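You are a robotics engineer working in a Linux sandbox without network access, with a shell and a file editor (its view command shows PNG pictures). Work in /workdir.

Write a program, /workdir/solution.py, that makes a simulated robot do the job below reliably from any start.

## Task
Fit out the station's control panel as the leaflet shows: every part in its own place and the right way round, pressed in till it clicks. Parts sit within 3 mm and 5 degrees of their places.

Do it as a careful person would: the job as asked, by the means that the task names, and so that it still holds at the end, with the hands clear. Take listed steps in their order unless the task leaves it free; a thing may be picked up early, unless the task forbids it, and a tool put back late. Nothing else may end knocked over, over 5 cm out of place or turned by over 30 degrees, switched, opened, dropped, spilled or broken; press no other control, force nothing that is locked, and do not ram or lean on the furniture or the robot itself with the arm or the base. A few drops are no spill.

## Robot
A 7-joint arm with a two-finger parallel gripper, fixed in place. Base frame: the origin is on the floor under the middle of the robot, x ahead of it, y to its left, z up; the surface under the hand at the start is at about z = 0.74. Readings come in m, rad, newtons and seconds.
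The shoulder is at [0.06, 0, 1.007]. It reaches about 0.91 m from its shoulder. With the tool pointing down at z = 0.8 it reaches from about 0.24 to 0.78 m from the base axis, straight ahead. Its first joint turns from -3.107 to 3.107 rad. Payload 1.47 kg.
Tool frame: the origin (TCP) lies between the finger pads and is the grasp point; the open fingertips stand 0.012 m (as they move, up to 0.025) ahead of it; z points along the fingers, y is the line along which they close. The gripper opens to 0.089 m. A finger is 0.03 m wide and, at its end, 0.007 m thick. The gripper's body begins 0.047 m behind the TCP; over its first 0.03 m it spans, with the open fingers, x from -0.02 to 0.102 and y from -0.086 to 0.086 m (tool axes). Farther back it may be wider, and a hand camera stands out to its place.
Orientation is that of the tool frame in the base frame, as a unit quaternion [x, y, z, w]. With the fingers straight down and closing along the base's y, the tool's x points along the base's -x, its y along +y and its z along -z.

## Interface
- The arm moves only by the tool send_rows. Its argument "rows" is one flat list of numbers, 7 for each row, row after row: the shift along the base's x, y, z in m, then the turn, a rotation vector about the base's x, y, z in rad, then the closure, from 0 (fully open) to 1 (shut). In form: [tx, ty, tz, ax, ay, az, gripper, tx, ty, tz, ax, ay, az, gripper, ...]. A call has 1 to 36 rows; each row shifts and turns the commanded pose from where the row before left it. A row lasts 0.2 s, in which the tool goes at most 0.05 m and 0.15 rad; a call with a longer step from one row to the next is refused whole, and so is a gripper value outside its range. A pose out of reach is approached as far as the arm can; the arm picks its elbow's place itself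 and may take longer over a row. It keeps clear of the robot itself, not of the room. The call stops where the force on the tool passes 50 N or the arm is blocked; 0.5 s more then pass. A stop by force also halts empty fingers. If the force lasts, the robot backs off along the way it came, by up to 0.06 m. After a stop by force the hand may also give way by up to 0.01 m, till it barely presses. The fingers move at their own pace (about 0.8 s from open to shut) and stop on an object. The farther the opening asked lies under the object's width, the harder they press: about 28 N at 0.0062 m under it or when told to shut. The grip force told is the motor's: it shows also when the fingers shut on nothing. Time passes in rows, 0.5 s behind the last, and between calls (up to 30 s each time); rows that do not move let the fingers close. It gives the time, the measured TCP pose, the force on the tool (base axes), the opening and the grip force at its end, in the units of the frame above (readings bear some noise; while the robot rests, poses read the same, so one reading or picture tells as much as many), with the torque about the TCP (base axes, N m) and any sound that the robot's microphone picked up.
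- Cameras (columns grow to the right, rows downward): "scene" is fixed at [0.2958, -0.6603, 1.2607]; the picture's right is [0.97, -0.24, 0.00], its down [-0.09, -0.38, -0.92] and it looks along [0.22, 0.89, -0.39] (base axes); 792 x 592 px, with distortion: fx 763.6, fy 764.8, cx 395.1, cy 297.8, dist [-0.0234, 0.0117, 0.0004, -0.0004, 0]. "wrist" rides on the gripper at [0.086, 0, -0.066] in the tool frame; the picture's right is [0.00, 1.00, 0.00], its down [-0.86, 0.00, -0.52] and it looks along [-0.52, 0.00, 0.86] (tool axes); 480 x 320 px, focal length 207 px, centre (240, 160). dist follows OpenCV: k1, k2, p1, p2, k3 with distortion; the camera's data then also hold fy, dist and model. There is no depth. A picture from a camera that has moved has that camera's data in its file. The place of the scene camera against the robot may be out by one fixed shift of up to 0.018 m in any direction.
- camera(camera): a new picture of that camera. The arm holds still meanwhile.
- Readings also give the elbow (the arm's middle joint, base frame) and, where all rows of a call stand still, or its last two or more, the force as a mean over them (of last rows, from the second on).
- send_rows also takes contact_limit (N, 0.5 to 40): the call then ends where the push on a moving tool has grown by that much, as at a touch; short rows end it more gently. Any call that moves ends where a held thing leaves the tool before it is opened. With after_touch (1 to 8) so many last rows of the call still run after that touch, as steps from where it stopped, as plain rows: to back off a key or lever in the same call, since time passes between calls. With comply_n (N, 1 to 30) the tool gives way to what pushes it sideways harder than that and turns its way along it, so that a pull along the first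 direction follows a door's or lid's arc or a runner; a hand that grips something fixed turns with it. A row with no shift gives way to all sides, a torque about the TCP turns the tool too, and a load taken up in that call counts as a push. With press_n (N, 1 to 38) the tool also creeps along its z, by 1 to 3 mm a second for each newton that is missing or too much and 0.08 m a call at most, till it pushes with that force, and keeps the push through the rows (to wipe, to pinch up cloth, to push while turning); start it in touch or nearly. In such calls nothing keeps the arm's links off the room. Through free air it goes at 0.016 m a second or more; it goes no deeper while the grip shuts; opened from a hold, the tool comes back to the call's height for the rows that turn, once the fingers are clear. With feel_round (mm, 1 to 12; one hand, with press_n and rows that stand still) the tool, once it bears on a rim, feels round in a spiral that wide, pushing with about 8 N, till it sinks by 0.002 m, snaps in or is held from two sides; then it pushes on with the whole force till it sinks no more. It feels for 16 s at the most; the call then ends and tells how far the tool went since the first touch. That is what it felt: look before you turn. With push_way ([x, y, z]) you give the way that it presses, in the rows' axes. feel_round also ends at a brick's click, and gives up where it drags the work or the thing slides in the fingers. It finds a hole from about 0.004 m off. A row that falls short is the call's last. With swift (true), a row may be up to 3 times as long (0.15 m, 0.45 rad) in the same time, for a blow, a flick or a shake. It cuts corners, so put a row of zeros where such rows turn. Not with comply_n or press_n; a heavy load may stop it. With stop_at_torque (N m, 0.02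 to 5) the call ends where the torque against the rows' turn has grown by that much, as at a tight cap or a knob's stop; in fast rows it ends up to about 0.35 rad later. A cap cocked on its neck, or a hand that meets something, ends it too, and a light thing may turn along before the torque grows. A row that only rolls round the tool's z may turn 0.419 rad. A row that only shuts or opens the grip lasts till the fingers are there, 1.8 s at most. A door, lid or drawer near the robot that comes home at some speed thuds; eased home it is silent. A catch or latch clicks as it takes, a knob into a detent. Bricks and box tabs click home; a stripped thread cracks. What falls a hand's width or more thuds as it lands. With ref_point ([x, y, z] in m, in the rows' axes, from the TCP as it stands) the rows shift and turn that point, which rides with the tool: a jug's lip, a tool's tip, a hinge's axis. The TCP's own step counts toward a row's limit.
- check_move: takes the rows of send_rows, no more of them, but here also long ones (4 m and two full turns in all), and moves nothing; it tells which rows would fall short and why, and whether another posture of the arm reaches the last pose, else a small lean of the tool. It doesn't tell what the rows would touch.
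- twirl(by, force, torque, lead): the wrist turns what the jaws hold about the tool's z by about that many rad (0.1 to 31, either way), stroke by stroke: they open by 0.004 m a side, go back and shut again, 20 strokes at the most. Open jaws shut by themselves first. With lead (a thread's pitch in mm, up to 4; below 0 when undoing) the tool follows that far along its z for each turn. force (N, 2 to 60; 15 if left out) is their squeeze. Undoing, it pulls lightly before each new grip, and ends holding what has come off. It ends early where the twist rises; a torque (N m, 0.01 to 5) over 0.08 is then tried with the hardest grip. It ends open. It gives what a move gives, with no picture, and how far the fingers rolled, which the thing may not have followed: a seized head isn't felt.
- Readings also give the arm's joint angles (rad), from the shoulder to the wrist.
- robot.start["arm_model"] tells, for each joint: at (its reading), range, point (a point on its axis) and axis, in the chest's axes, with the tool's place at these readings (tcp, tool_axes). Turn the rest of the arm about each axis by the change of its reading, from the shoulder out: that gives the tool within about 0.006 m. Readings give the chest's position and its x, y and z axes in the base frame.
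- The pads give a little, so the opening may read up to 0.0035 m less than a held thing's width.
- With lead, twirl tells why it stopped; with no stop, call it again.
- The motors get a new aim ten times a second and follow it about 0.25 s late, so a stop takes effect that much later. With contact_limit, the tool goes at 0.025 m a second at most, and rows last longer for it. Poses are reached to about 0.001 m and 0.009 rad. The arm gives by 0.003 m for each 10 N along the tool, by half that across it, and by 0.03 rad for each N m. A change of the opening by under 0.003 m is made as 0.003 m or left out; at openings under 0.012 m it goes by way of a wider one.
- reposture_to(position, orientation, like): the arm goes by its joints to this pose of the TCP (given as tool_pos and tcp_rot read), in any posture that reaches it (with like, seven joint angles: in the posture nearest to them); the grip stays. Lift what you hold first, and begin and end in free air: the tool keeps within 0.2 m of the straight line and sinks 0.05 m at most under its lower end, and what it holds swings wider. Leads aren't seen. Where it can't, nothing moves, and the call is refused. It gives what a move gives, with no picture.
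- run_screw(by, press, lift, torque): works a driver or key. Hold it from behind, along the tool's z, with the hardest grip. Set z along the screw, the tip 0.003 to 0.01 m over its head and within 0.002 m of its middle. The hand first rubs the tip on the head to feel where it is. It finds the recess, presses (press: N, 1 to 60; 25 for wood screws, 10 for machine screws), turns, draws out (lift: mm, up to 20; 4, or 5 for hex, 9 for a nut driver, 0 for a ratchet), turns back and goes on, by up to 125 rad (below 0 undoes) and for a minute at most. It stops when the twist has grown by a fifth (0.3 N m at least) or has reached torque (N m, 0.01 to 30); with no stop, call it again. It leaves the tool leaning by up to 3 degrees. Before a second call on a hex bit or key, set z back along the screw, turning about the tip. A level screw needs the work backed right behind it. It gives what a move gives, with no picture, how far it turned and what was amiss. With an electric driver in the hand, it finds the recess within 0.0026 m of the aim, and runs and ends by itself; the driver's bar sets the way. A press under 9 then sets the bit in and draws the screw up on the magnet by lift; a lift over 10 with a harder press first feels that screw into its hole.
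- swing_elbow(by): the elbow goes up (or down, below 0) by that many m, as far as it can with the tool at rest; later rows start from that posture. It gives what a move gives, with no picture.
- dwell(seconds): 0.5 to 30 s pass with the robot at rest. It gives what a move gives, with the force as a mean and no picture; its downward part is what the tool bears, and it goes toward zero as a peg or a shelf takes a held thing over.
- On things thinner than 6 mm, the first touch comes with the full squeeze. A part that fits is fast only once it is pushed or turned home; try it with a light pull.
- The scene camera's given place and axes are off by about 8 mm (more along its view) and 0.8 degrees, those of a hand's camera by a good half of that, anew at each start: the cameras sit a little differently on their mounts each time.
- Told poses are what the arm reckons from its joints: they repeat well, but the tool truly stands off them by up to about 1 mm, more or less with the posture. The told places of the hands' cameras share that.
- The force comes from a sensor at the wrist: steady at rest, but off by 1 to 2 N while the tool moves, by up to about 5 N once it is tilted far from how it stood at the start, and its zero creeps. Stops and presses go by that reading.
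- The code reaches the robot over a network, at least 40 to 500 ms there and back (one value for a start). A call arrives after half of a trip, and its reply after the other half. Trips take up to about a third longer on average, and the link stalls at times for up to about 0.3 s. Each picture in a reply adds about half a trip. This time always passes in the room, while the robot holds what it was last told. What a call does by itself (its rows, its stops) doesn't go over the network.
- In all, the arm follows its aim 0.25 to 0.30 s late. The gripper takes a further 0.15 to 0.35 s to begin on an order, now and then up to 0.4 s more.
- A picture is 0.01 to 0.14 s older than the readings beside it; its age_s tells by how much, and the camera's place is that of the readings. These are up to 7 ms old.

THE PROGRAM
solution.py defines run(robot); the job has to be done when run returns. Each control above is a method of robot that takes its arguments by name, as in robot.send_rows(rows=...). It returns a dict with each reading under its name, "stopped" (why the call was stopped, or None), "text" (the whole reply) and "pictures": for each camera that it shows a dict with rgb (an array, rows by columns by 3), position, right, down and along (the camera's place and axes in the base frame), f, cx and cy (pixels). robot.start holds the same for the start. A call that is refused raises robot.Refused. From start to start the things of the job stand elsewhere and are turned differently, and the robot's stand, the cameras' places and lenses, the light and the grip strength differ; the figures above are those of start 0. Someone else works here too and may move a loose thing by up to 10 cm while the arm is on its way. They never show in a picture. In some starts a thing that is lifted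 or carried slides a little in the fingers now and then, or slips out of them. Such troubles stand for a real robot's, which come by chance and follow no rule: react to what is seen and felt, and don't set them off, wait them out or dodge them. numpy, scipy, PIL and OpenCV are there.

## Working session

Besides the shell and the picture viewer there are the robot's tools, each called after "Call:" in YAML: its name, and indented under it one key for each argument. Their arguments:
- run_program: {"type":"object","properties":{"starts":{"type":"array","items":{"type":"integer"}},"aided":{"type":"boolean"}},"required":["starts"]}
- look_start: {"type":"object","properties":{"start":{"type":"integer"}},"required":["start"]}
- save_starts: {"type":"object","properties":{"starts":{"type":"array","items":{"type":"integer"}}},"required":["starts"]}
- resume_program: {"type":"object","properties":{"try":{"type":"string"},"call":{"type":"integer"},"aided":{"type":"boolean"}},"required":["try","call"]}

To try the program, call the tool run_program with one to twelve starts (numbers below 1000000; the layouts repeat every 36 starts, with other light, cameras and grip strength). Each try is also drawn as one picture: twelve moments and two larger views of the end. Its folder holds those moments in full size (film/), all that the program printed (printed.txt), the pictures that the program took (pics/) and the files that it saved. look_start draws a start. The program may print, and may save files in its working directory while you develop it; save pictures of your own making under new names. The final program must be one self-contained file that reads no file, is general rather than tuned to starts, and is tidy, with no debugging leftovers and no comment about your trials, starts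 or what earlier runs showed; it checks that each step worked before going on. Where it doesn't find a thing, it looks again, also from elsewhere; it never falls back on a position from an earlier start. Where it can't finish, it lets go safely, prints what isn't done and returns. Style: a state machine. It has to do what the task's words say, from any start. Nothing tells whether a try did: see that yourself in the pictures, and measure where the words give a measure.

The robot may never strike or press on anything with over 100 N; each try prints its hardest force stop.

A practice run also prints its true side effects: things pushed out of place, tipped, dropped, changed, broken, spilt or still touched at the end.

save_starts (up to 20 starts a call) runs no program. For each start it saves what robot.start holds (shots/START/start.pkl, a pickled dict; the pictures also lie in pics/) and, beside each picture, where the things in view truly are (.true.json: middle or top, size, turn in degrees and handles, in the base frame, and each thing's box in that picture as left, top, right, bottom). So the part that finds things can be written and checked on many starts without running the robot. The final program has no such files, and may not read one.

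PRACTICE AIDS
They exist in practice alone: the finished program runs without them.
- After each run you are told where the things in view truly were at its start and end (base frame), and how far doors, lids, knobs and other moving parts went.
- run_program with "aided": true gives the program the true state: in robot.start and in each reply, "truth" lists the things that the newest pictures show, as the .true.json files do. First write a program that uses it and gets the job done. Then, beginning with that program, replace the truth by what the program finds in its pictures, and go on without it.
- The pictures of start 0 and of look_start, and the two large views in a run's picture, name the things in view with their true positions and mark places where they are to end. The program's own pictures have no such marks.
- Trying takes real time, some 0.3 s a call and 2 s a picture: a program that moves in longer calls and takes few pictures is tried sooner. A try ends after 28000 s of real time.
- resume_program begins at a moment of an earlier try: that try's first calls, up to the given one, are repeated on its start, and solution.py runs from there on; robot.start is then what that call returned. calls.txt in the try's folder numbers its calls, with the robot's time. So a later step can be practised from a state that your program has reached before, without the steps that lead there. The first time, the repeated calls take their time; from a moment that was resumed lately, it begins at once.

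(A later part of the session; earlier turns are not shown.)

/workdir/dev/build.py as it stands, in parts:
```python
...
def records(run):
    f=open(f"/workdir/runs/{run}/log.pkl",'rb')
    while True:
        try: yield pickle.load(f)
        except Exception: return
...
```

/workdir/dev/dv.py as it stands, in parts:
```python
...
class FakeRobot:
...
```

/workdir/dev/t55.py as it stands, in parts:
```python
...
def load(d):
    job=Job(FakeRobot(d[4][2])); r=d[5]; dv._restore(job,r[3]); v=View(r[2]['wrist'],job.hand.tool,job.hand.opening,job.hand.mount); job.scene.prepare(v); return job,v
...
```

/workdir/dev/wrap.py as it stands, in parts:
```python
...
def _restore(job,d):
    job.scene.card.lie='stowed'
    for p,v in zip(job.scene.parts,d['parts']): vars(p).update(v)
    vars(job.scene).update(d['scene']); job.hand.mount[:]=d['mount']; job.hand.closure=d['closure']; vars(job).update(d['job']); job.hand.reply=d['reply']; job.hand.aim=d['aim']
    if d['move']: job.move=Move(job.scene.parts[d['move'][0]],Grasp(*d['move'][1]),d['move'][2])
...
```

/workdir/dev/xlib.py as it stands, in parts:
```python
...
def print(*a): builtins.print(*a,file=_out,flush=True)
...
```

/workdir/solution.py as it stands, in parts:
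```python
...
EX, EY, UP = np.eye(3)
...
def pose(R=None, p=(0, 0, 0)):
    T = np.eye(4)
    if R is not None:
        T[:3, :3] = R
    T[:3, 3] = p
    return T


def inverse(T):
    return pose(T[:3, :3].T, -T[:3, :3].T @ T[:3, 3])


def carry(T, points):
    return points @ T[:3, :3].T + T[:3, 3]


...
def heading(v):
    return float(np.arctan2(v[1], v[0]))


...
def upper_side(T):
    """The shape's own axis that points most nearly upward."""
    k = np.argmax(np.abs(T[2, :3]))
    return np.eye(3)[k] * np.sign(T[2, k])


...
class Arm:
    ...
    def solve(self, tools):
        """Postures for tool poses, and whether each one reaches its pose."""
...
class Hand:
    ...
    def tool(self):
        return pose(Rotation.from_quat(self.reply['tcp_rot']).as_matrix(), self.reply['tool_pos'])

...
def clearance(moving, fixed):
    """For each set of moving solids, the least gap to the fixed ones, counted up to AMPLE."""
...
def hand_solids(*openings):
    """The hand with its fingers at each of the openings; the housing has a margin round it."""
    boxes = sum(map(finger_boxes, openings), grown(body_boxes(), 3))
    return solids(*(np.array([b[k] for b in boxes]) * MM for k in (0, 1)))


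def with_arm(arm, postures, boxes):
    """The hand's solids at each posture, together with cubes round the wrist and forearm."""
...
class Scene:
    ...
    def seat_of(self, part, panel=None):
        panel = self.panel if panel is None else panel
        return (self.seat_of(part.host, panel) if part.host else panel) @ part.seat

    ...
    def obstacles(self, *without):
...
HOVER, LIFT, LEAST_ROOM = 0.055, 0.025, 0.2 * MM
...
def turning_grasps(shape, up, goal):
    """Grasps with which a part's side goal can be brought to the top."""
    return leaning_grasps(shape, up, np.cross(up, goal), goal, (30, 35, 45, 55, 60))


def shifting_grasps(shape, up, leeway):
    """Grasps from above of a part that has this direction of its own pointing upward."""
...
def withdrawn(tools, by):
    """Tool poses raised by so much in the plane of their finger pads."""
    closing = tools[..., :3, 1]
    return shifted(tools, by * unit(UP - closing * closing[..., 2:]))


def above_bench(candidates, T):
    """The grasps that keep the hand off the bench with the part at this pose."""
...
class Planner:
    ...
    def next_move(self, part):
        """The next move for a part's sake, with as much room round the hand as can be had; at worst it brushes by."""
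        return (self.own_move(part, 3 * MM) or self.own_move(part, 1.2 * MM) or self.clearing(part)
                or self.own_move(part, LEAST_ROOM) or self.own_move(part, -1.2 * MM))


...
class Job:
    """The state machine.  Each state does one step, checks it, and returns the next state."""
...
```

```bash
cd /workdir && cat dev/mont.py; rm -f v/a.png; python - <<'E'
import cv2,numpy as np,json
ims=[]
for n in (547,549,551,553,555,557,559,561,563):
    im=cv2.imread(f'runs/031_start109/pics/{n:03d}_wrist.png')
    cv2.putText(im,str(n),(5,20),0,0.7,(0,255,255),2); ims.append(im)
    j=json.load(open(f'runs/031_start109/pics/{n:03d}_wrist.json')); print(n,np.round(j['position'],3),np.round(j['along'],2))
cv2.imwrite('v/a.png',np.vstack([np.hstack(ims[i:i+3]) for i in (0,3,6)]))
E
cat src/g_scene.py
```

```text
import sys,cv2,numpy as np
def mont(files,out,cols=2,sc=2,crop=None):
    ims=[]
    for f in files:
        i=cv2.imread(f) if isinstance(f,str) else f
        if crop: i=i[crop[1]:crop[3],crop[0]:crop[2]]
        i=cv2.resize(i,None,fx=sc,fy=sc,interpolation=cv2.INTER_CUBIC)
        if isinstance(f,str): cv2.putText(i,f.split('/')[-1],(4,14),0,0.5,(0,255,255),1)
        ims.append(i)
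    h=max(i.shape[0] for i in ims); w=max(i.shape[1] for i in ims)
    ims=[cv2.copyMakeBorder(i,0,h-i.shape[0],0,w-i.shape[1],0) for i in ims]
    while len(ims)%cols: ims.append(ims[0]*0)
    cv2.imwrite(out,np.vstack([np.hstack(ims[i:i+cols]) for i in range(0,len(ims),cols)]))
if __name__=='__main__':
    mont(sys.argv[4:],sys.argv[1],int(sys.argv[2]),float(sys.argv[3]))


# ---------------------------------------------------------------- the scene

class Part:
    """A part: its seat on the panel or on its host (mm), and how deep it plugs in there.

    A loose part's lie is 'flat' on the bench, 'perched' on or against something, or 'stowed' in its holder.
    """

    def __init__(self, name, colour, shape, seat, depth, host=None):
        self.name, self.colour, self.shape, self.host = name, colour, shape, host
        self.seat, self.depth = pose(None, np.array(seat) * MM), depth * MM
        self.solid = solids(*shape.bounds)
        self.pose = self.last_seen = self.former_pose = None
        self.lie, self.fitted, self.given_up = 'flat', False, False
        self.setbacks = self.misses = self.alarms = 0

    @property
    def middle(self):
        return carry(self.pose, self.shape.middle)

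    @property
    def slack(self):
        return ANYHOW if self.lie == 'perched' else ON_BENCH

    def lose(self):
        self.last_seen, self.former_pose, self.pose = self.middle, self.pose, None

    def give_up(self):
        """Leave the part alone from now on; its last known place stays one to keep clear of."""
        self.given_up = True
        if self.pose is None:
            self.pose = self.former_pose


def leaflet_parts():
    """The parts in the order of the leaflet's steps."""
    modules = [Part(name + ' module', colour, module_shape(width, top, colour, crown), (x, RACK_Y, BAY_FLOOR), 8)
               for (x, width), (name, colour, top, crown) in zip(BAYS, (
                   ('power', 'grey', 56, 'socket'), ('processor', 'coal', 56, 'slot'),
                   ('input', 'green', 56, 'socket'), ('output', 'red', 56, 'socket'),
                   ('analogue', 'blue', 56, 'socket'), ('end', 'white', 36, None)))]
    terminals = [Part(f'terminal block of the {host.name}', colour, terminal_shape(colour), (0, CROWN_Y, 56), 6, host)
                 for host, colour in zip(modules[:1] + modules[2:5], ('amber', 'green', 'red', 'blue'))]
    card = Part('memory card', 'yellow', card_shape(), (0, CROWN_Y, 56), 10.5, modules[1])
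    relays = [Part(f'relay {k + 1}', 'orange', relay_shape(), (x, RAIL_Y, RELAY_TOP - 7), 7)
              for k, x in enumerate(RELAY_X)]
    fuses = [Part(colour + ' fuse carrier', colour, fuse_shape(colour), (x, RAIL_Y, FUSE_FLOOR), 7)
             for x, colour in zip(FUSE_X, ('purple', 'yellow', 'white'))]
    return modules + terminals + [card] + relays + fuses, card


class Scene:
    """What is known of the bench and the things on it."""

    CELL = 0.006

    def __init__(self, shoulder):
        self.parts, self.card = leaflet_parts()
        self.panel_shape, self.holder_shape = panel_shape(), holder_shape(False)
        self.leaflet_block = leaflet_shape(170, 300)
        self.panel = self.leaflet = self.holder = self.bench = None
        self.gain, self.shunned = np.ones(3), []
        self.shoulder = shoulder * (1, 1, 0) + UP * BENCH_Z
        x, y = np.meshgrid(np.arange(-0.4, 0.95, self.CELL), np.arange(-0.95, 0.95, self.CELL), indexing='ij')
        self.grid = self.shoulder + np.stack([x, y, 0 * x], -1)

    @property
    def loose(self):
        return [part for part in self.parts if not part.fitted and not part.given_up]

    @property
    def lost(self):
        return [part for part in self.loose if part.pose is None]

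    def seat_of(self, part, panel=None):
        panel = self.panel if panel is None else panel
        return (self.seat_of(part.host, panel) if part.host else panel) @ part.seat

    def things(self, *without):
        out = [(self.panel_shape, self.panel), (self.holder_shape, self.holder)]
        out += [(part.shape, part.pose) for part in self.parts if part not in without]
        return [(shape, T) for shape, T in out if T is not None]

    def obstacles(self, *without):
        out = [solids(self.shoulder - (0.07, 0.07, 0), self.shoulder + (0.07, 0.07, 0.33))]
        for shape, T in (self.panel_shape, self.panel), (self.holder_shape, self.holder):
            if T is not None:
                out.append(placed(solids(shape.lo[shape.bulky], shape.hi[shape.bulky]), T))
        if self.leaflet is None:
            out.append(placed(solids((-0.45, 0.2, 0), (0.45, 0.6, 0.27)), self.panel))
        else:
            out.append(placed(solids(*self.leaflet_block.bounds), self.leaflet))
        out += [placed(part.solid, part.pose) for part in self.parts if part not in without and part.pose is not None]
        return np.vstack(out)

    def assembly(self, part):
        """The panel with what is fitted to it, with the edges round a part's seat only."""
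        boxes = list(self.panel_shape.boxes)
        for other in self.parts:
            if other.fitted:
                boxes += moved_boxes(other.shape.boxes, self.seat_of(other, np.eye(4))[:3, 3] / MM)
        return Shape(boxes).keep_edges_near(self.seat_of(part, np.eye(4))[:3, 3], 0.065)

    def height_round(self, part):
        """How far the things round a part's seat stand above that seat."""
        seat, boxes = self.seat_of(part), self.obstacles(part)
        column = placed(solids(part.shape.bounds[0], part.shape.bounds[1] + UP * 0.2), seat)
        near = clearance(boxes[:, None], column) < 0.012
        return (boxes[near, 3, 2] + extent(boxes[near])[:, 2]).max() - seat[2, 3]

    def expect(self, views, *without):
        for view in views:
            view.expect(self.things(*without))

    def margin_on_bench(self, points):
        """How far inside the bench's edge the points lie."""
        inward = unit(np.roll(self.bench, -1, 0) - self.bench)[:, ::-1] * (-1, 1)
        return (points[..., :2] @ inward.T - np.sum(self.bench * inward, 1)).min(-1)

    def prepare(self, view):
        """Mask what a view can't show of the bench, and balance its colours by the bench."""
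        blind = np.zeros((view.height, view.width), np.uint8)
        for outline, _, _ in view.silhouettes(*view.hand):
            cv2.fillConvexPoly(blind, outline, 1)
        if self.leaflet is not None:
            eye, rays = view.camera[:3, 3], view.rays(view.pixels.reshape(-1, 2))
            reach = self.leaflet_block.cast(carry(inverse(self.leaflet), eye), rays @ self.leaflet[:3, :3])[0]
            blind |= (np.isfinite(reach) & (eye[2] + np.minimum(reach, 9) * rays[:, 2] > BENCH_Z)).reshape(blind.shape)
        view.blind = ndimage.binary_dilation(blind, iterations=2)
        ground = view.onto(view.pixels, BENCH_Z)
        if self.bench is None:
            x, y, _ = carry(inverse(self.panel), ground).transpose(2, 0, 1)
            sure, view.bare = (np.abs(x) < 0.5) & (np.abs(y + 0.03) < 0.14), np.zeros_like(blind)
        else:
            inside = self.margin_on_bench(ground)
            sure, view.bare = inside > 0.01, np.uint8(inside < 0) * np.uint8(COLOUR_NAMES.index('floor'))
        view.expect(self.things())
        sure &= (view.top == 0) & ~view.blind
        if sure.sum() > 4000:
            self.gain = PALETTE[0] / np.median(view.raw[sure], 0)
        view.balance(self.gain)
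        return view

    def map_bench(self, views):
        """The bench's outline: the rectangle round the bench-coloured ground that adjoins the panel."""
        votes = np.zeros(self.grid.shape[:2])
        for view in views:
            pixels, depth = view.project(self.grid)
            plain = (COLOUR_TABLE[0, view.code] > BEST_COLOUR[view.code] - 0.5) & (view.image.mean(2) > 75)
            verdict = np.where(view.blind, 0, np.where(plain, 1, -0.5)).astype(np.float32)
            votes += sample(verdict, pixels) * view.shows(pixels) * (depth > 0.02)
        labels, _ = ndimage.label(ndimage.binary_opening(votes > 0, iterations=5))
        close = np.linalg.norm(self.grid - self.panel[:3, 3], axis=2) < 0.25
        chosen = np.flatnonzero(np.bincount(labels[close])[1:] > 60) + 1
        points = self.grid[np.isin(labels, chosen)][:, :2].astype(np.float32)
        self.bench = cv2.convexHull(cv2.boxPoints(cv2.minAreaRect(points)))[:, 0].astype(float)

    def review(self, views, *without):
        """Forget the places of loose parts which these views show not to be there."""
        for part in self.loose:
            if part.pose is None or part in without or part.alarms > 3:
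                continue
            near = [view for view in showing(views, part.middle, 4)
                    if np.linalg.norm(view.camera[:3, 3] - part.middle) < 0.4]
            if near:
                self.expect(near, part)
                total, seen = weigh(near, part.shape, part.pose, n=30)
                doubtful = seen[0] > 0.5 * part.shape.size.prod() / part.shape.size.max() and total[0] < -1.4 * seen[0]
                if doubtful and fit_part(near, part.shape, part.pose, self.things(part), part.slack).share < 0.6:
                    note('missing', part.name, total[0] / seen[0])
                    part.alarms += 1
                    part.lose()

    def refit(self, views, part):
        """Measure a loose part anew.  Tells whether it is still there."""
        self.expect(views, part)
        blockers = self.things(part)
        if part.lie == 'stowed':
            shape, on_holder = holder_shape(True), pose(None, UP * CARD_FLOOR * MM)
            self.holder, share = fit_edges(views, shape, self.holder, ON_BENCH, (4, 2.5, 1.5), blockers[:1])
            fit = Fit(self.holder @ on_holder, judge(views, part.shape, self.holder @ on_holder)[0], share)
        elif part.lie == 'perched':
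            fit = settle(views, part.shape, part.pose, blockers, ANYHOW)
        else:
            fit = recognise(views, part.shape, part.pose, blockers)
        note('refit', part.name, part.lie, gap_between(fit.pose, part.pose), upper_side(fit.pose), fit.match, fit.share)
        if convincing(fit.match, fit.share) or confirms(fit, part.pose):
            self.record(views, part, fit.pose, part.lie)
        else:
            part.lose()
        return part.pose is not None

    def record(self, views, part, T, lie):
        if part is self.card and lie != 'stowed':
            T = print_uppermost(showing(views, carry(T, part.shape.middle), 3), part.shape, T)
        part.pose, part.lie = T, lie

    def hunt(self, views, shape, colour, sides):
        """Resting poses of a shape that explain what the known things leave unexplained, the best first."""
        self.expect(views)
        fixed, own = self.obstacles(), solids(*shape.bounds)
        points = self.grid + UP * 0.7 * shape.size.min()
        on_panel = np.all(np.abs(carry(inverse(self.panel), points)[..., :2]) < self.panel_shape.size[:2] / 2, -1)
        allowed = ~on_panel & (self.margin_on_bench(points) > -0.012)
        shifts, found = level_grid(0.3 * shape.size.max(), 7), []
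        for seed in hints(views, colour, points, allowed, shape.size.min() / 4 / self.CELL, 6):
            near = showing(views, seed, 3)
            poses = [resting(shape, up, yaw, seed) for up in sides for yaw in np.radians(np.arange(0, 360, 18))]
            for T in best_of(near, shape, poses, shifts, keep=len(sides) + 1, n=12):
                T = climb(near, shape, T, 0.003, 0.15)
                match, weight = judge(near, shape, T)
                if (match > 1.0 and self.margin_on_bench(carry(T, shape.middle)) > -0.005
                        and clearance(placed(own, T[None]), fixed)[0] > -0.005):
                    found.append((weight, T))
        return [T for _, T in sorted(found, key=lambda f: -f[0])]

    def find_flat(self, views, part, sides):
        """The best convincing fit of a part that rests on the bench with one of these sides up, or None."""
        fits = []
        for T in self.hunt(views, part.shape, part.colour, sides)[:len(sides) + 6]:
            near = showing(views, carry(T, part.shape.middle), 4)
            if near and not any(fit.share > CLEAR_SHARE for fit in fits):
                fit = recognise(near, part.shape, T, self.things())
                note('flat?', part.name, fit.pose[:3, 3], upper_side(fit.pose), fit.match, fit.share)
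                gap = clearance(placed(part.solid, fit.pose[None]), self.obstacles())[0]
                mistaken = part.colour == ('grey' if looks_dark(near, part.shape, fit.pose) else 'coal')
                fits += [fit] * bool(convincing(fit.match, fit.share) and gap > -0.004 and not mistaken)
        return max(fits, key=lambda fit: fit.share + 0.1 * (fit is fits[0]), default=None)

    def heights(self, points):
        """How high the known things stand over these points of the bench."""
        eye, out = points.mean((0, 1)) + UP * 50, np.zeros(points.shape[:2])
        for shape, T in self.things():
            reach = shape.cast(carry(inverse(T), eye), (points - eye).reshape(-1, 3) @ T[:3, :3])[0]
            out = np.maximum(out, 50 * (1 - reach.reshape(out.shape)))
        return out

    def find_perched(self, views, part, spot):
        """The best convincing fit of a part that lies on or against something near a spot, or None."""
        shape, fixed, fits = part.shape, self.obstacles(), []
        space = np.moveaxis(np.mgrid[-0.2:0.2:self.CELL, -0.2:0.2:self.CELL, 0:0.18:self.CELL], 0, -1)
        under, z = self.heights(spot + space[:, :, 0]), space[..., 2]
        round_about = ndimage.maximum_filter(under, 1 + int(shape.size.max() / self.CELL))
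        allowed = (z > under[..., None] - self.CELL / 2) & (z < round_about[..., None] + shape.size.max())
        allowed &= self.margin_on_bench(spot + space[:, :, :1]) > 0
        self.expect(views)
        spread = np.median(shape.size) / 4 / self.CELL
        for seed in hints(views, part.colour, spot + space, allowed, spread, 3, witnesses=2):
            near = showing(views, seed, 4)
            if len(near) > 1 and not any(fit.share > CLEAR_SHARE for fit in fits):
                fit = tumble(near, shape, seed, self.things())
                own = placed(solids(shape.lo[shape.bulky], shape.hi[shape.bulky]), fit.pose)
                support = min(clearance(own[None], fixed)[0], lowest(own) - BENCH_Z)
                note('perched?', part.name, seed, carry(fit.pose, shape.middle), fit.pose[2, :3], fit.match, fit.share, support)
                fits += [fit] * bool(convincing(fit.match, fit.share) and -0.005 < support < 0.007)
        return max(fits, key=lambda fit: fit.share, default=None)

    def locate(self, views, sides, spot=None):
        """Look for the lost parts, the large ones first: with these sides up, or lying anyhow round a spot."""
        for part in sorted(self.lost, key=lambda part: -part.shape.size.max()):
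            if part is self.card and (self.find_in_holder(views) or self.holder is None):
                continue
            flat = self.find_flat(views, part, sides)
            if flat:
                doubtful, spot_for_it = flat.share < CLEAR_SHARE, flat.pose[:3, 3] * (1, 1, 0) + UP * BENCH_Z
            else:
                doubtful, spot_for_it = part.last_seen is not None or part is self.loose[0], spot
            perched = spot is not None and doubtful and self.find_perched(views, part, spot_for_it)
            if perched and (not flat or perched.share > flat.share + 0.12):
                self.record(views, part, perched.pose, 'perched')
            elif flat:
                self.record(views, part, flat.pose, 'flat')

    def find_in_holder(self, views):
        """Look for the card in its holder, and tell whether it is there."""
        shape, known, self.holder = holder_shape(True), self.holder, None
        for T in self.hunt(views, shape, self.card.colour, (UP,)) if known is None else [known]:
            near = showing(views, T[:3, 3], 4)
            self.expect(near)
            T, share = fit_edges(near, shape, T, ON_BENCH, (3, 2, 1.5), self.things())
            if T[:3, 0] @ self.panel[:3, 0] < 0:
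                T = T @ pose(turn(UP * np.pi))
            card = T @ pose(None, UP * CARD_FLOOR * MM)
            note('holder', T[:3, 3], share, judge(near, shape, T), judge(near, self.card.shape, card))
            if convincing(min(judge(near, shape, T)[0], judge(near, self.card.shape, card)[0]), share):
                known, self.card.pose, self.card.lie = T, card, 'stowed'
                break
        self.holder = known
        return self.card.pose is not None[ WARN:0@0.011] global loadsave.cpp:275 findDecoder imread_('runs/031_start109/pics/547_wrist.png'): can't open/read file: check file path/integrity
Traceback (most recent call last):
  File "<stdin>", line 6, in <module>
FileNotFoundError: [Errno 2] No such file or directory: 'runs/031_start109/pics/547_wrist.json'
```

View /workdir/v/a.png

```text
The path /workdir/v/a.png does not exist. Please provide a valid path.
```

```bash
cd /workdir && ls runs/031_start109/pics | grep png | tail -26 | tr '\n' ' '; rm -f v/a.png; python - <<'E'
import cv2,numpy as np,json
ims=[]
for n in (548,550,552,554,556,558,560,562,564):
    im=cv2.imread(f'runs/031_start109/pics/{n:03d}_wrist.png')
    cv2.putText(im,str(n),(5,20),0,0.7,(0,255,255),2); ims.append(im)
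    j=json.load(open(f'runs/031_start109/pics/{n:03d}_wrist.json')); print(n,np.round(j['position'],3),np.round(j['along'],2))
cv2.imwrite('v/a.png',np.vstack([np.hstack(ims[i:i+3]) for i in (0,3,6)]))
E
```

```text
579_wrist.png 585_wrist.png 590_wrist.png 592_wrist.png 602_wrist.png 604_wrist.png 606_wrist.png 608_wrist.png 610_wrist.png 612_wrist.png 614_wrist.png 616_wrist.png 618_wrist.png 624_wrist.png 631_wrist.png 636_wrist.png 638_wrist.png 646_wrist.png 648_wrist.png 653_wrist.png 661_wrist.png 666_wrist.png 672_wrist.png 677_wrist.png 679_wrist.png 687_wrist.png [ WARN:0@0.013] global loadsave.cpp:275 findDecoder imread_('runs/031_start109/pics/548_wrist.png'): can't open/read file: check file path/integrity
Traceback (most recent call last):
  File "<stdin>", line 6, in <module>
FileNotFoundError: [Errno 2] No such file or directory: 'runs/031_start109/pics/548_wrist.json'
```

View /workdir/v/a.png

```text
The path /workdir/v/a.png does not exist. Please provide a valid path.
```

```bash
cd /workdir && cat > dev/fp.py <<'E'
"""fp.py RUN CALL... : montage of a final run's wrist pictures by call number"""
import cv2,numpy as np,json,glob,sys,os
def picmap(run):
    calls=[int(l.split()[0]) for l in open(f'runs/{run}/calls.txt') if l.split()[-1]=='camera']
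    files=sorted(glob.glob(f'runs/{run}/pics/*_wrist.png'),key=lambda f:int(os.path.basename(f).split('_')[0]))[1:]
    return dict(zip(calls,files))
if __name__=='__main__':
    M=picmap(sys.argv[1]); ims=[]
    for n in map(int,sys.argv[2:]):
        im=cv2.imread(M[n]); cv2.putText(im,str(n),(5,20),0,0.7,(0,255,255),2); ims.append(im)
        j=json.load(open(M[n][:-3]+'json')); print(n,M[n],np.round(j['position'],3),np.round(j['along'],2))
    while len(ims)%3: ims.append(ims[0]*0)
    cv2.imwrite('v/a.png',np.vstack([np.hstack(ims[i:i+3]) for i in range(0,len(ims),3)]))
E
rm -f v/a.png; python dev/fp.py 031_start109 547 549 551 553 555 557 559 561 563
```

```text
547 runs/031_start109/pics/602_wrist.png [0.448 0.32  0.932] [-0.36  0.36 -0.86]
549 runs/031_start109/pics/604_wrist.png [0.76  0.34  1.059] [-0.04 -0.02 -1.  ]
551 runs/031_start109/pics/606_wrist.png [0.759 0.34  1.059] [-0.04 -0.02 -1.  ]
553 runs/031_start109/pics/608_wrist.png [0.76  0.339 1.059] [-0.05 -0.01 -1.  ]
555 runs/031_start109/pics/610_wrist.png [0.76  0.339 1.059] [-0.05 -0.01 -1.  ]
557 runs/031_start109/pics/612_wrist.png [0.759 0.339 1.059] [-0.04 -0.02 -1.  ]
559 runs/031_start109/pics/614_wrist.png [0.759 0.339 1.059] [-0.04 -0.02 -1.  ]
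561 runs/031_start109/pics/616_wrist.png [0.759 0.339 1.059] [-0.04 -0.02 -1.  ]
563 runs/031_start109/pics/618_wrist.png [0.58  0.233 0.832] [-0.68 -0.61 -0.41]
```

View /workdir/v/a.png

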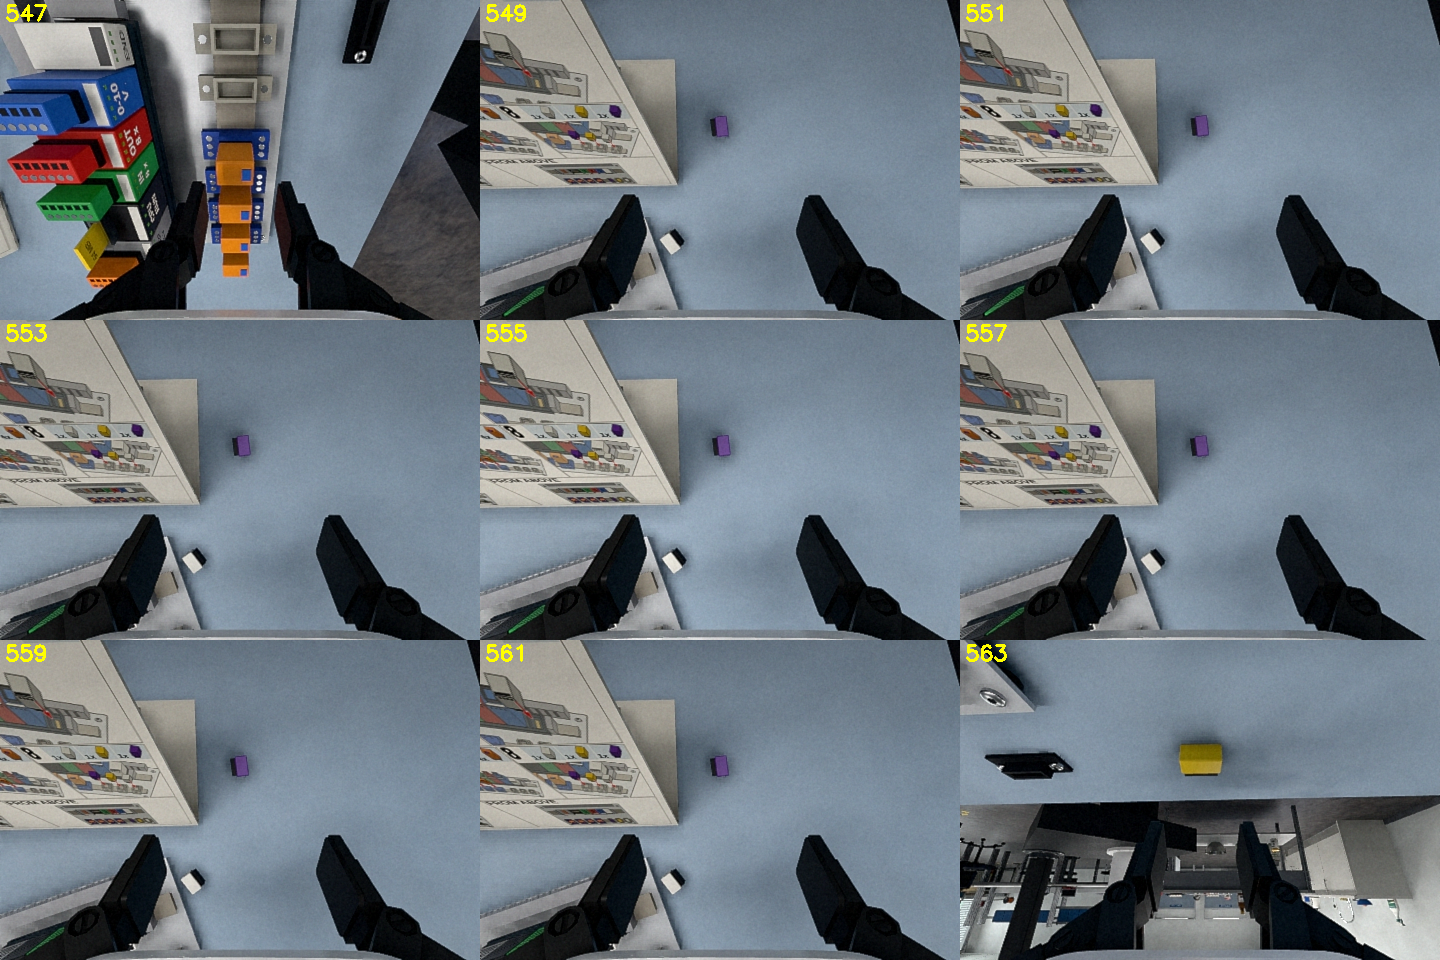

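```bash
cd /workdir && python dev/build.py dev 1; cat dev/dv.py; grep -n "def leaflet_shape" -A14 src/b_shapes.py; grep -n "def match_leaflet" -A40 src/d_find.py; grep -n "def finger_boxes" -B3 -A28 src/b_shapes.py; ls dev
```

```text
import sys,pickle,json,time,glob,os
sys.path.insert(0,'/workdir/dev')
from mont import mont
def note(*a): print(*[np.round(x,3).tolist() if isinstance(x,(float,np.ndarray,np.floating,tuple)) else x for x in a])
for _f in sorted(glob.glob('/workdir/src/*.py')): exec(compile(open(_f).read(),_f,'exec'))
np.set_printoptions(suppress=True,precision=4,linewidth=170)
def mkview(r,mount,cam='wrist'):
    st=r.get('state',r); p=r['pictures'][cam]
    if cam=='scene':
        p=dict(p); K=np.array([[p['f'],0,p['cx']],[0,p['fy'],p['cy']],[0,0,1]]); K2=K.copy(); K2[1,1]=p['f']
        p['rgb']=cv2.undistort(p['rgb'],K,np.array(p['dist']),None,K2)
    return View(p,pose(Rotation.from_quat(st['tcp_rot']).as_matrix(),st['tool_pos']),st['gripper_width'],mount)
def draw(v,items,sc=3,crop=None,found=False,gamma=0.75,blockers=()):
    im=cv2.resize((255*(np.clip(v.raw,0,255)/255)**gamma).astype(np.uint8)[...,::-1],None,fx=sc,fy=sc,interpolation=cv2.INTER_CUBIC); im=np.ascontiguousarray(im); P=[]
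    for sh,T in items:
        o=Outline(v,sh,T,blockers)
        if not len(o.points): continue
        px=v.project(carry(T,o.points))[0]; P.append(px)
        o.search(T,2); e=o.errors(T)[0]
        for q,ee,tr in zip(px,e,o.trust):
            cv2.circle(im,tuple(int(round(a)) for a in (q+.5)*sc-.5),1 if sc>2 else 0,(0,255,0) if abs(ee)<0.7 and tr>0.1 else (255,0,255),-1)
    if crop and P:
        c=(np.vstack(P).min(0)+np.vstack(P).max(0))/2*sc; im=cv2.getRectSubPix(im,(crop,crop),(float(round(c[0]))+.5,float(round(c[1]))+.5))
    return im
def fit_dims(groups,shape,iters=(3,2,2,1.5,1.5),free_mount=None,on_bench=True):
    """groups: list of [views,T]; frees all box faces; returns lo,hi offsets"""
    B=len(shape.lo); N=6*B+6*len(groups)+6
    tot=np.zeros(6*B)
    for reach in iters:
        H=np.zeros((N,N)); g=np.zeros(N)
        for gi,(views,T) in enumerate(groups):
            for v in views:
                o=Outline(v,shape,T,(),on_bench)
                if len(o.points)<5: continue
                o.search(T,reach); e,w_,gr=o.errors(T); w=o.trust*robust(e,1.2*reach)
                J=np.zeros((len(e),N)); gl=gr@T[:3,:3]; side=shape.edge_side[o.index]; ow=shape.edge_owner[o.index]
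                for k in range(3):
                    m=np.flatnonzero(side[:,k]!=0); J[m,ow[m]*6+k+3*(side[m,k]>0)]=gl[m,k]
                J[:,6*B+6*gi:6*B+6*gi+6]=np.c_[gr,np.cross(w_-T[:3,3],gr)]
                if free_mount is not None:
                    lo=carry(inverse(v.camera),w_); lg=gr@v.camera[:3,:3]; J[:,-6:]=np.c_[-lg,-np.cross(lo,lg)]
                H+=J.T@(J*w[:,None]); g+=J.T@(w*e)
        info=np.diag(H)[:6*B].copy()
        pr=np.r_[np.full(6*B,1/0.002**2),np.full(N-6*B,1/0.05**2)]
        if free_mount is not None:
            for gi in range(len(groups)): pr[6*B+6*gi+2:6*B+6*gi+5]=1e14
        g[:6*B]+=pr[:6*B]*tot
        s=-np.linalg.solve(H+np.diag(pr),g); tot+=s[:6*B]; d=s[:6*B].reshape(B,2,3)
        thin=(shape.hi-shape.lo)<0.2*MM; d[:,0][thin]=d[:,1][thin]
        shape.lo+=d[:,0]; shape.hi+=d[:,1]
        sd=shape.edge_side; shape.edge_point+=np.where(sd<0,d[shape.edge_owner,0],0)+np.where(sd>0,d[shape.edge_owner,1],0)
        for gi,gp in enumerate(groups): gp[1]=nudged(gp[1],s[6*B+6*gi:6*B+6*gi+6],gp[1][:3,3])
        if free_mount is not None: free_mount[:]=free_mount@pose(turn(s[-3:]),s[-6:-3])
    sg=(1/np.sqrt(info+1)).reshape(B,2,3)
    for b in range(B):
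        print(b,COLOUR_NAMES[shape.colour[b]],' | '.join(' '.join(f'{a[b,k]*1000:7.2f}'+('?' if sg[b,j,k]>0.0004 else ' ') for j,a in enumerate((shape.lo,shape.hi))) for k in range(3)))
from build import records
_W=open('/workdir/dev/wrap.py').read(); exec(_W[_W.index('def _restore'):_W.index('def mark')])
def mark(*a): pass
_RC={}
def recs(run):
    if run not in _RC: _RC[run]=list(records(run))
    return _RC[run]
class FakeRobot:
    class Refused(Exception): pass
    def __init__(s,st): s.start=st
def at(run,n,kind='pic'):
    """job and view at picture n (or job at state n)"""
    R=recs(run); job=Job(FakeRobot(R[0][2])); r=[r for r in R if r[0]==kind and r[1]<=n][-1]; _restore(job,r[3])
    if run[:3]<='011': job.hand.mount[:],job.scene.panel=recal(run)
    if kind!='pic': return job
    v=View(r[2]['wrist'],job.hand.tool,job.hand.opening,job.hand.mount); job.scene.prepare(v); return job,v
def tool_of(r): return pose(Rotation.from_quat(r['tcp_rot']).as_matrix(),r['tool_pos'])
_CAL={}
def recal(run):
    if run not in _CAL:
        R=recs(run); s=[r for r in R if r[0]=='state' and r[2]=='choose'][0][3]; m=NOMINAL_MOUNT@s['mount']
        V=[View(r[2]['wrist'],tool_of(r[3]['reply']),0.0888,m) for r in R if r[0]=='pic' and 3<r[1]<28]
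        _CAL[run]=m,fit_mount(V,panel_shape(),s['scene']['panel'],m,(3,2,2,1.5,1.5))[0]
    return _CAL[run]
152:def leaflet_shape(thickness, height):
153-    """The sheet, with z up its slope and y into its back."""
154-    return Shape(box(420, (0, thickness), (0, height), 'paper'), 5)
155-
156-
157-def panel_shape():
158-    out = box(310, (-104.3, 105.7), (9, 12), 'plate') + box((-134, 130), (84, 104), (12, 30), 'duct')
159-    out += box(290, about(RACK_Y, 35), (12, 19.5), 'rail') + box(290, about(RAIL_Y, 35), (12, 19.5), 'rail')
160-    left, right, top = -105, 99, BAY_FLOOR + 8
161-    out += box((-107, 101), about(RACK_Y, 56), (19.5, BAY_FLOOR), 'rack')
162-    for s in (-1, 1):
163-        out += box((left, right), (RACK_Y + s * 22.3, RACK_Y + s * 26), (BAY_FLOOR, top), 'rack')
164-    ends = [left] + [x + s * (w - 5.4) / 2 for x, w in BAYS for s in (-1, 1)] + [right]
165-    for a, b in zip(ends[::2], ends[1::2]):
166-        out += box((a, b), about(RACK_Y, 44.6), (BAY_FLOOR, top), 'rack')
105:def match_leaflet(views, panel):
106-    """The pose of the leaflet, which leans behind the panel, or None.  Its foot is where paper borders on bench."""
107-    grid = np.moveaxis(np.mgrid[-0.55:0.55:0.004, -0.2:0.2:0.004, 0:1], 0, -1)[:, :, 0]
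108-    foot, best = np.pad(np.ones((105, 5), np.float32), ((8, 8), (5, 0)), constant_values=-1), (-np.inf, None)
109-    for yaw in np.radians(np.arange(-40, 41, 1.5)):
110-        T = panel @ pose(turn(UP * yaw), (0, 0.26, 0.005))
111-        paper = sum(view.evidence(carry(T, grid), COLOUR_NAMES.index('paper'))[0] for view in views)
112-        _, score, _, (column, row) = cv2.minMaxLoc(cv2.matchTemplate(np.float32(paper), foot, cv2.TM_CCORR))
113-        if score > best[0]:
114-            best = score, T @ pose(turn(-EX * LEAFLET_LEAN), grid[row + 60, column + 5])
115-    T, share = fit_edges(views, leaflet_shape(FILM, 297), best[1], (0.01, 0.01, 1e-5, 1e-5, 1e-5, 0.03), (8, 5, 3, 2))
116-    note('leaflet', best[0], share, (inverse(panel) @ T)[:3, 3], heading((inverse(panel) @ T)[:3, 0]))
117-    return T if share > 0.6 else None
118-
119-
120-ON_BENCH = (0.004, 0.004, 0.0003, 0.002, 0.002, 0.15)
121-ANYHOW = (0.002, 0.002, 0.002, 0.08, 0.08, 0.08)
122-ATTITUDES = Rotation.random(600, random_state=0).as_matrix()
123-HALF_TURNS = np.vstack([np.zeros(3), np.pi * np.eye(3)])
124-
125-
126-def judge(views, shape, T):
127-    """The mean evidence over what is seen of a shape, and the evidence for each view."""
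128-    total, seen = weigh(views, shape, T, n=44)
129-    return float(total[0] / seen[0]), float(total[0] / max(len(views), 1))
130-
131-
132-Fit = namedtuple('Fit', 'pose match share')
133-CLEAR_SHARE = 0.72
134-
135-
136-def fit_part(views, shape, T, blockers, slack):
137-    T, share = fit_edges(views, shape, T, slack, (4, 2.5, 1.5), blockers)
138-    return Fit(T, judge(views, shape, T)[0], share)
139-
140-
141-def settle(views, shape, T, blockers, slack=ON_BENCH):
142-    """Fit a thing each of the four ways round that fill the same box; in doubt, the given way wins."""
143-    fits = [fit_part(views, shape, spun(shape, T, T[:3, :3] @ half_turn), blockers, slack) for half_turn in HALF_TURNS]
144-    note('   ways', [round(f.share, 2) for f in fits]) if len(views) == 1 and max(f.share for f in fits[1:]) > fits[0].share else None
145-    return max(fits, key=lambda fit: fit.share + 0.1 * fit.match + 0.05 * (fit is fits[0])
184-    return np.sqrt(0.055 ** 2 - (opening / 2 - 0.009) ** 2) - 0.030
185-
186-
187:def finger_boxes(opening):
188-    w, tip = opening / MM / 2, fingertip_reach(opening) / MM
189-    out = []
190-    for s in (-1, 1):
191-        for x, y, z in ((31, (0, 7.5), (38, 0)), (18, (7, 13), (42, 8)), (30, (0, 20), (56, 38)),
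192-                        (30, (0, 34), (72, 52)), (30, (0, 51), (92, 66))):
193-            out += box(x, (s * (w + y[0]), s * (w + y[1])), (tip - z[0], tip - z[1]), 'black')
194-    return out
195-
196-
197-def body_boxes():
198-    """The gripper's housing, the camera on its stalk, and the flange."""
199-    return (box(48, 104, (-60, -47), 'white') + box(62, 104, (-85, -60), 'white')
200-            + box(76, 104, (-195, -85), 'white') + box((-57, -32), 34, (-124, -84), 'black')
201-            + box((74, 113), 26, (-104, -68), 'black') + box((36, 90), 14, (-132, -88), 'black'))
after.py
build.py
cal.pkl
col.pkl
crop.py
drops.py
ds.py
dv.py
e1.py
e2.py
e3.py
e4.py
e5.py
e6.py
e7.py
ed.py
final_v1.py
final_v2.py
fp.py
geo.py
inhand.pkl
kin.py
leaf.pkl
lowgrip.pkl
mont.py
odd.py
pic.py
pic2.py
plugs.py
raw.py
scene0.pkl
scene15.pkl
scene18.pkl
scene3.pkl
scene6.pkl
scene9.pkl
seg.sh
slips.py
slips2.py
src_v1
src_v2
sum.py
survey.py
t1.py
t10.py
t11.py
t12.py
t13.py
t14.py
t15.py
t16.py
t17.py
t18.py
t19.py
t2.py
t20.py
t21.py
t22.py
t23.py
t24.py
t25.py
t3.py
t30.py
t31.py
t32.py
t33.py
t34.py
t35.py
t36.py
t37.py
t38.py
t39.py
t4.py
t40.py
t41.py
t42.py
t43.py
t44.py
t45.py
t46.py
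t47.py
t48.py
t5.py
t50.py
t51.py
t52.py
t53.py
t54.py
t55.py
t56.py
t57.py
t58.py
t59.py
t6.py
t60.py
t61.py
t7.py
t8.py
t9.py
ways.pkl
wrap.py
xlib.py
```

Call:
run_program:
  starts: [109]

```text
start 109: the program ran to its end; ended at 143 s after 67 calls; force stops 0; side effects: none; picture: runs/032_start109/film.png
truly, at the start (base frame, m): power module middle [0.195, 0.407, 0.761], turned 118.0 degrees; processor module middle [0.264, 0.6, 0.761], turned 152.0 degrees; input module middle [0.189, 0.547, 0.754], turned 31.0 degrees; output module middle [0.228, 0.79, 0.754], turned 86.0 degrees; analogue module middle [0.116, 0.472, 0.754], turned 52.0 degrees; end module middle [0.15, 0.672, 0.752], turned -23.0 degrees; orange terminal block middle [0.282, 0.3, 0.748], turned 156.0 degrees; green terminal block middle [0.804, 0.274, 0.748], turned -164.0 degrees; red terminal block middle [0.631, 0.29, 0.748], turned -156.0 degrees; blue terminal block middle [0.601, 0.2, 0.748], turned -151.0 degrees; memory card middle [0.385, 0.244, 0.76], turned -45.0 degrees; plug-in relay middle [0.579, 0.129, 0.751], turned -89.0 degrees; plug-in relay middle [0.533, 0.175, 0.751], turned 150.0 degrees; plug-in relay middle [0.559, 0.245, 0.751], turned -50.0 degrees; plug-in relay middle [0.694, 0.11, 0.751], turned -131.0 degrees; purple fuse carrier middle [0.79, 0.354, 0.747], turned 123.0 degrees
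truly, at the end (base frame, m): power module middle [0.399, 0.516, 0.797], turned -45.0 degrees; processor module middle [0.264, 0.6, 0.761], turned 152.0 degrees; input module middle [0.189, 0.547, 0.754], turned 31.0 degrees; output module middle [0.228, 0.79, 0.754], turned 86.0 degrees; analogue module middle [0.116, 0.472, 0.754], turned 52.0 degrees; end module middle [0.15, 0.672, 0.752], turned -23.0 degrees; orange terminal block middle [0.282, 0.3, 0.748], turned 156.0 degrees; green terminal block middle [0.804, 0.274, 0.748], turned -164.0 degrees; red terminal block middle [0.631, 0.29, 0.748], turned -156.0 degrees; blue terminal block middle [0.601, 0.2, 0.748], turned -151.0 degrees; memory card middle [0.385, 0.244, 0.76], turned -45.0 degrees; plug-in relay middle [0.579, 0.129, 0.751], turned -89.0 degrees; plug-in relay middle [0.533, 0.175, 0.751], turned 150.0 degrees; plug-in relay middle [0.559, 0.245, 0.751], turned -50.0 degrees; plug-in relay middle [0.694, 0.11, 0.751], turned -131.0 degrees; purple fuse carrier middle [0.79, 0.354, 0.747], turned 123.0 degrees
```

```bash
cd /workdir && cp dev/final_v2.py solution.py; cat > dev/t62.py <<'E'
from dv import *
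import itertools
def light(run):
    "start and first 'choose' snapshot"
    st=None
    for r in records(run):
        if r[0]=='start': st=r[2]
        if r[0]=='state' and r[2]=='choose': 
            job=Job(FakeRobot(st)); _restore(job,r[3]); return job
def upto(job,k):
    for p in job.scene.parts[:k]: p.pose,p.fitted,p.lie=job.scene.seat_of(p),True,'flat'
if __name__=='__main__':
  for run in sys.argv[1:]:
    job=light(run); s=job.scene; upto(job,15); part=s.parts[15]
    print(run,'shoulder',s.shoulder,'part',part.pose[:3,3],'r',np.linalg.norm((part.middle-s.shoulder)[:2]),upper_side(part.pose),'leaflet',s.leaflet[:3,3],heading(s.leaflet[:3,0]))
    print(' in leaflet frame',carry(inverse(s.leaflet),part.middle))
    t=time.time(); m=job.planner.next_move(part); print(m and (m.grasp.hold,m.grasp.tool[:3,2]),time.time()-t)
    up=upper_side(part.pose)
    for name,c in (('turn',turning_grasps(part.shape,up,UP)),('shift',shifting_grasps(part.shape,up,21))):
        c=above_bench(c,part.pose); tools=part.pose@np.array([g.tool for g in c])
        q,ok=job.arm.solve(tools); ok2=job.arm.solve(withdrawn(tools,HOVER))[1]
        room=np.array([clearance(with_arm(job.arm,q[i:i+1],hand_solids(g.opening,g.width)),s.obstacles(part))[0] for i,g in enumerate(c)])
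        kinds={}
        for i,g in enumerate(c): kinds.setdefault(tuple(np.round(tools[i,:3,[0,2]],2).ravel()),[]).append(i)
        for k,ii in kinds.items(): print('  ',name,'x',np.array(k[:3]),'z',np.array(k[3:]),len(ii),ok[ii].sum(),(ok&ok2)[ii].sum(),round(room[ii].max(),4),q[ii[0]].round(2))
E
python dev/t62.py 032_start109
```

```text
Traceback (most recent call last):
  File "/workdir/dev/t62.py", line 14, in <module>
    job=light(run); s=job.scene; upto(job,15); part=s.parts[15]
  File "/workdir/dev/t62.py", line 9, in light
    job=Job(FakeRobot(st)); _restore(job,r[3]); return job
                            ^^^^^^^^
NameError: name '_restore' is not defined
```

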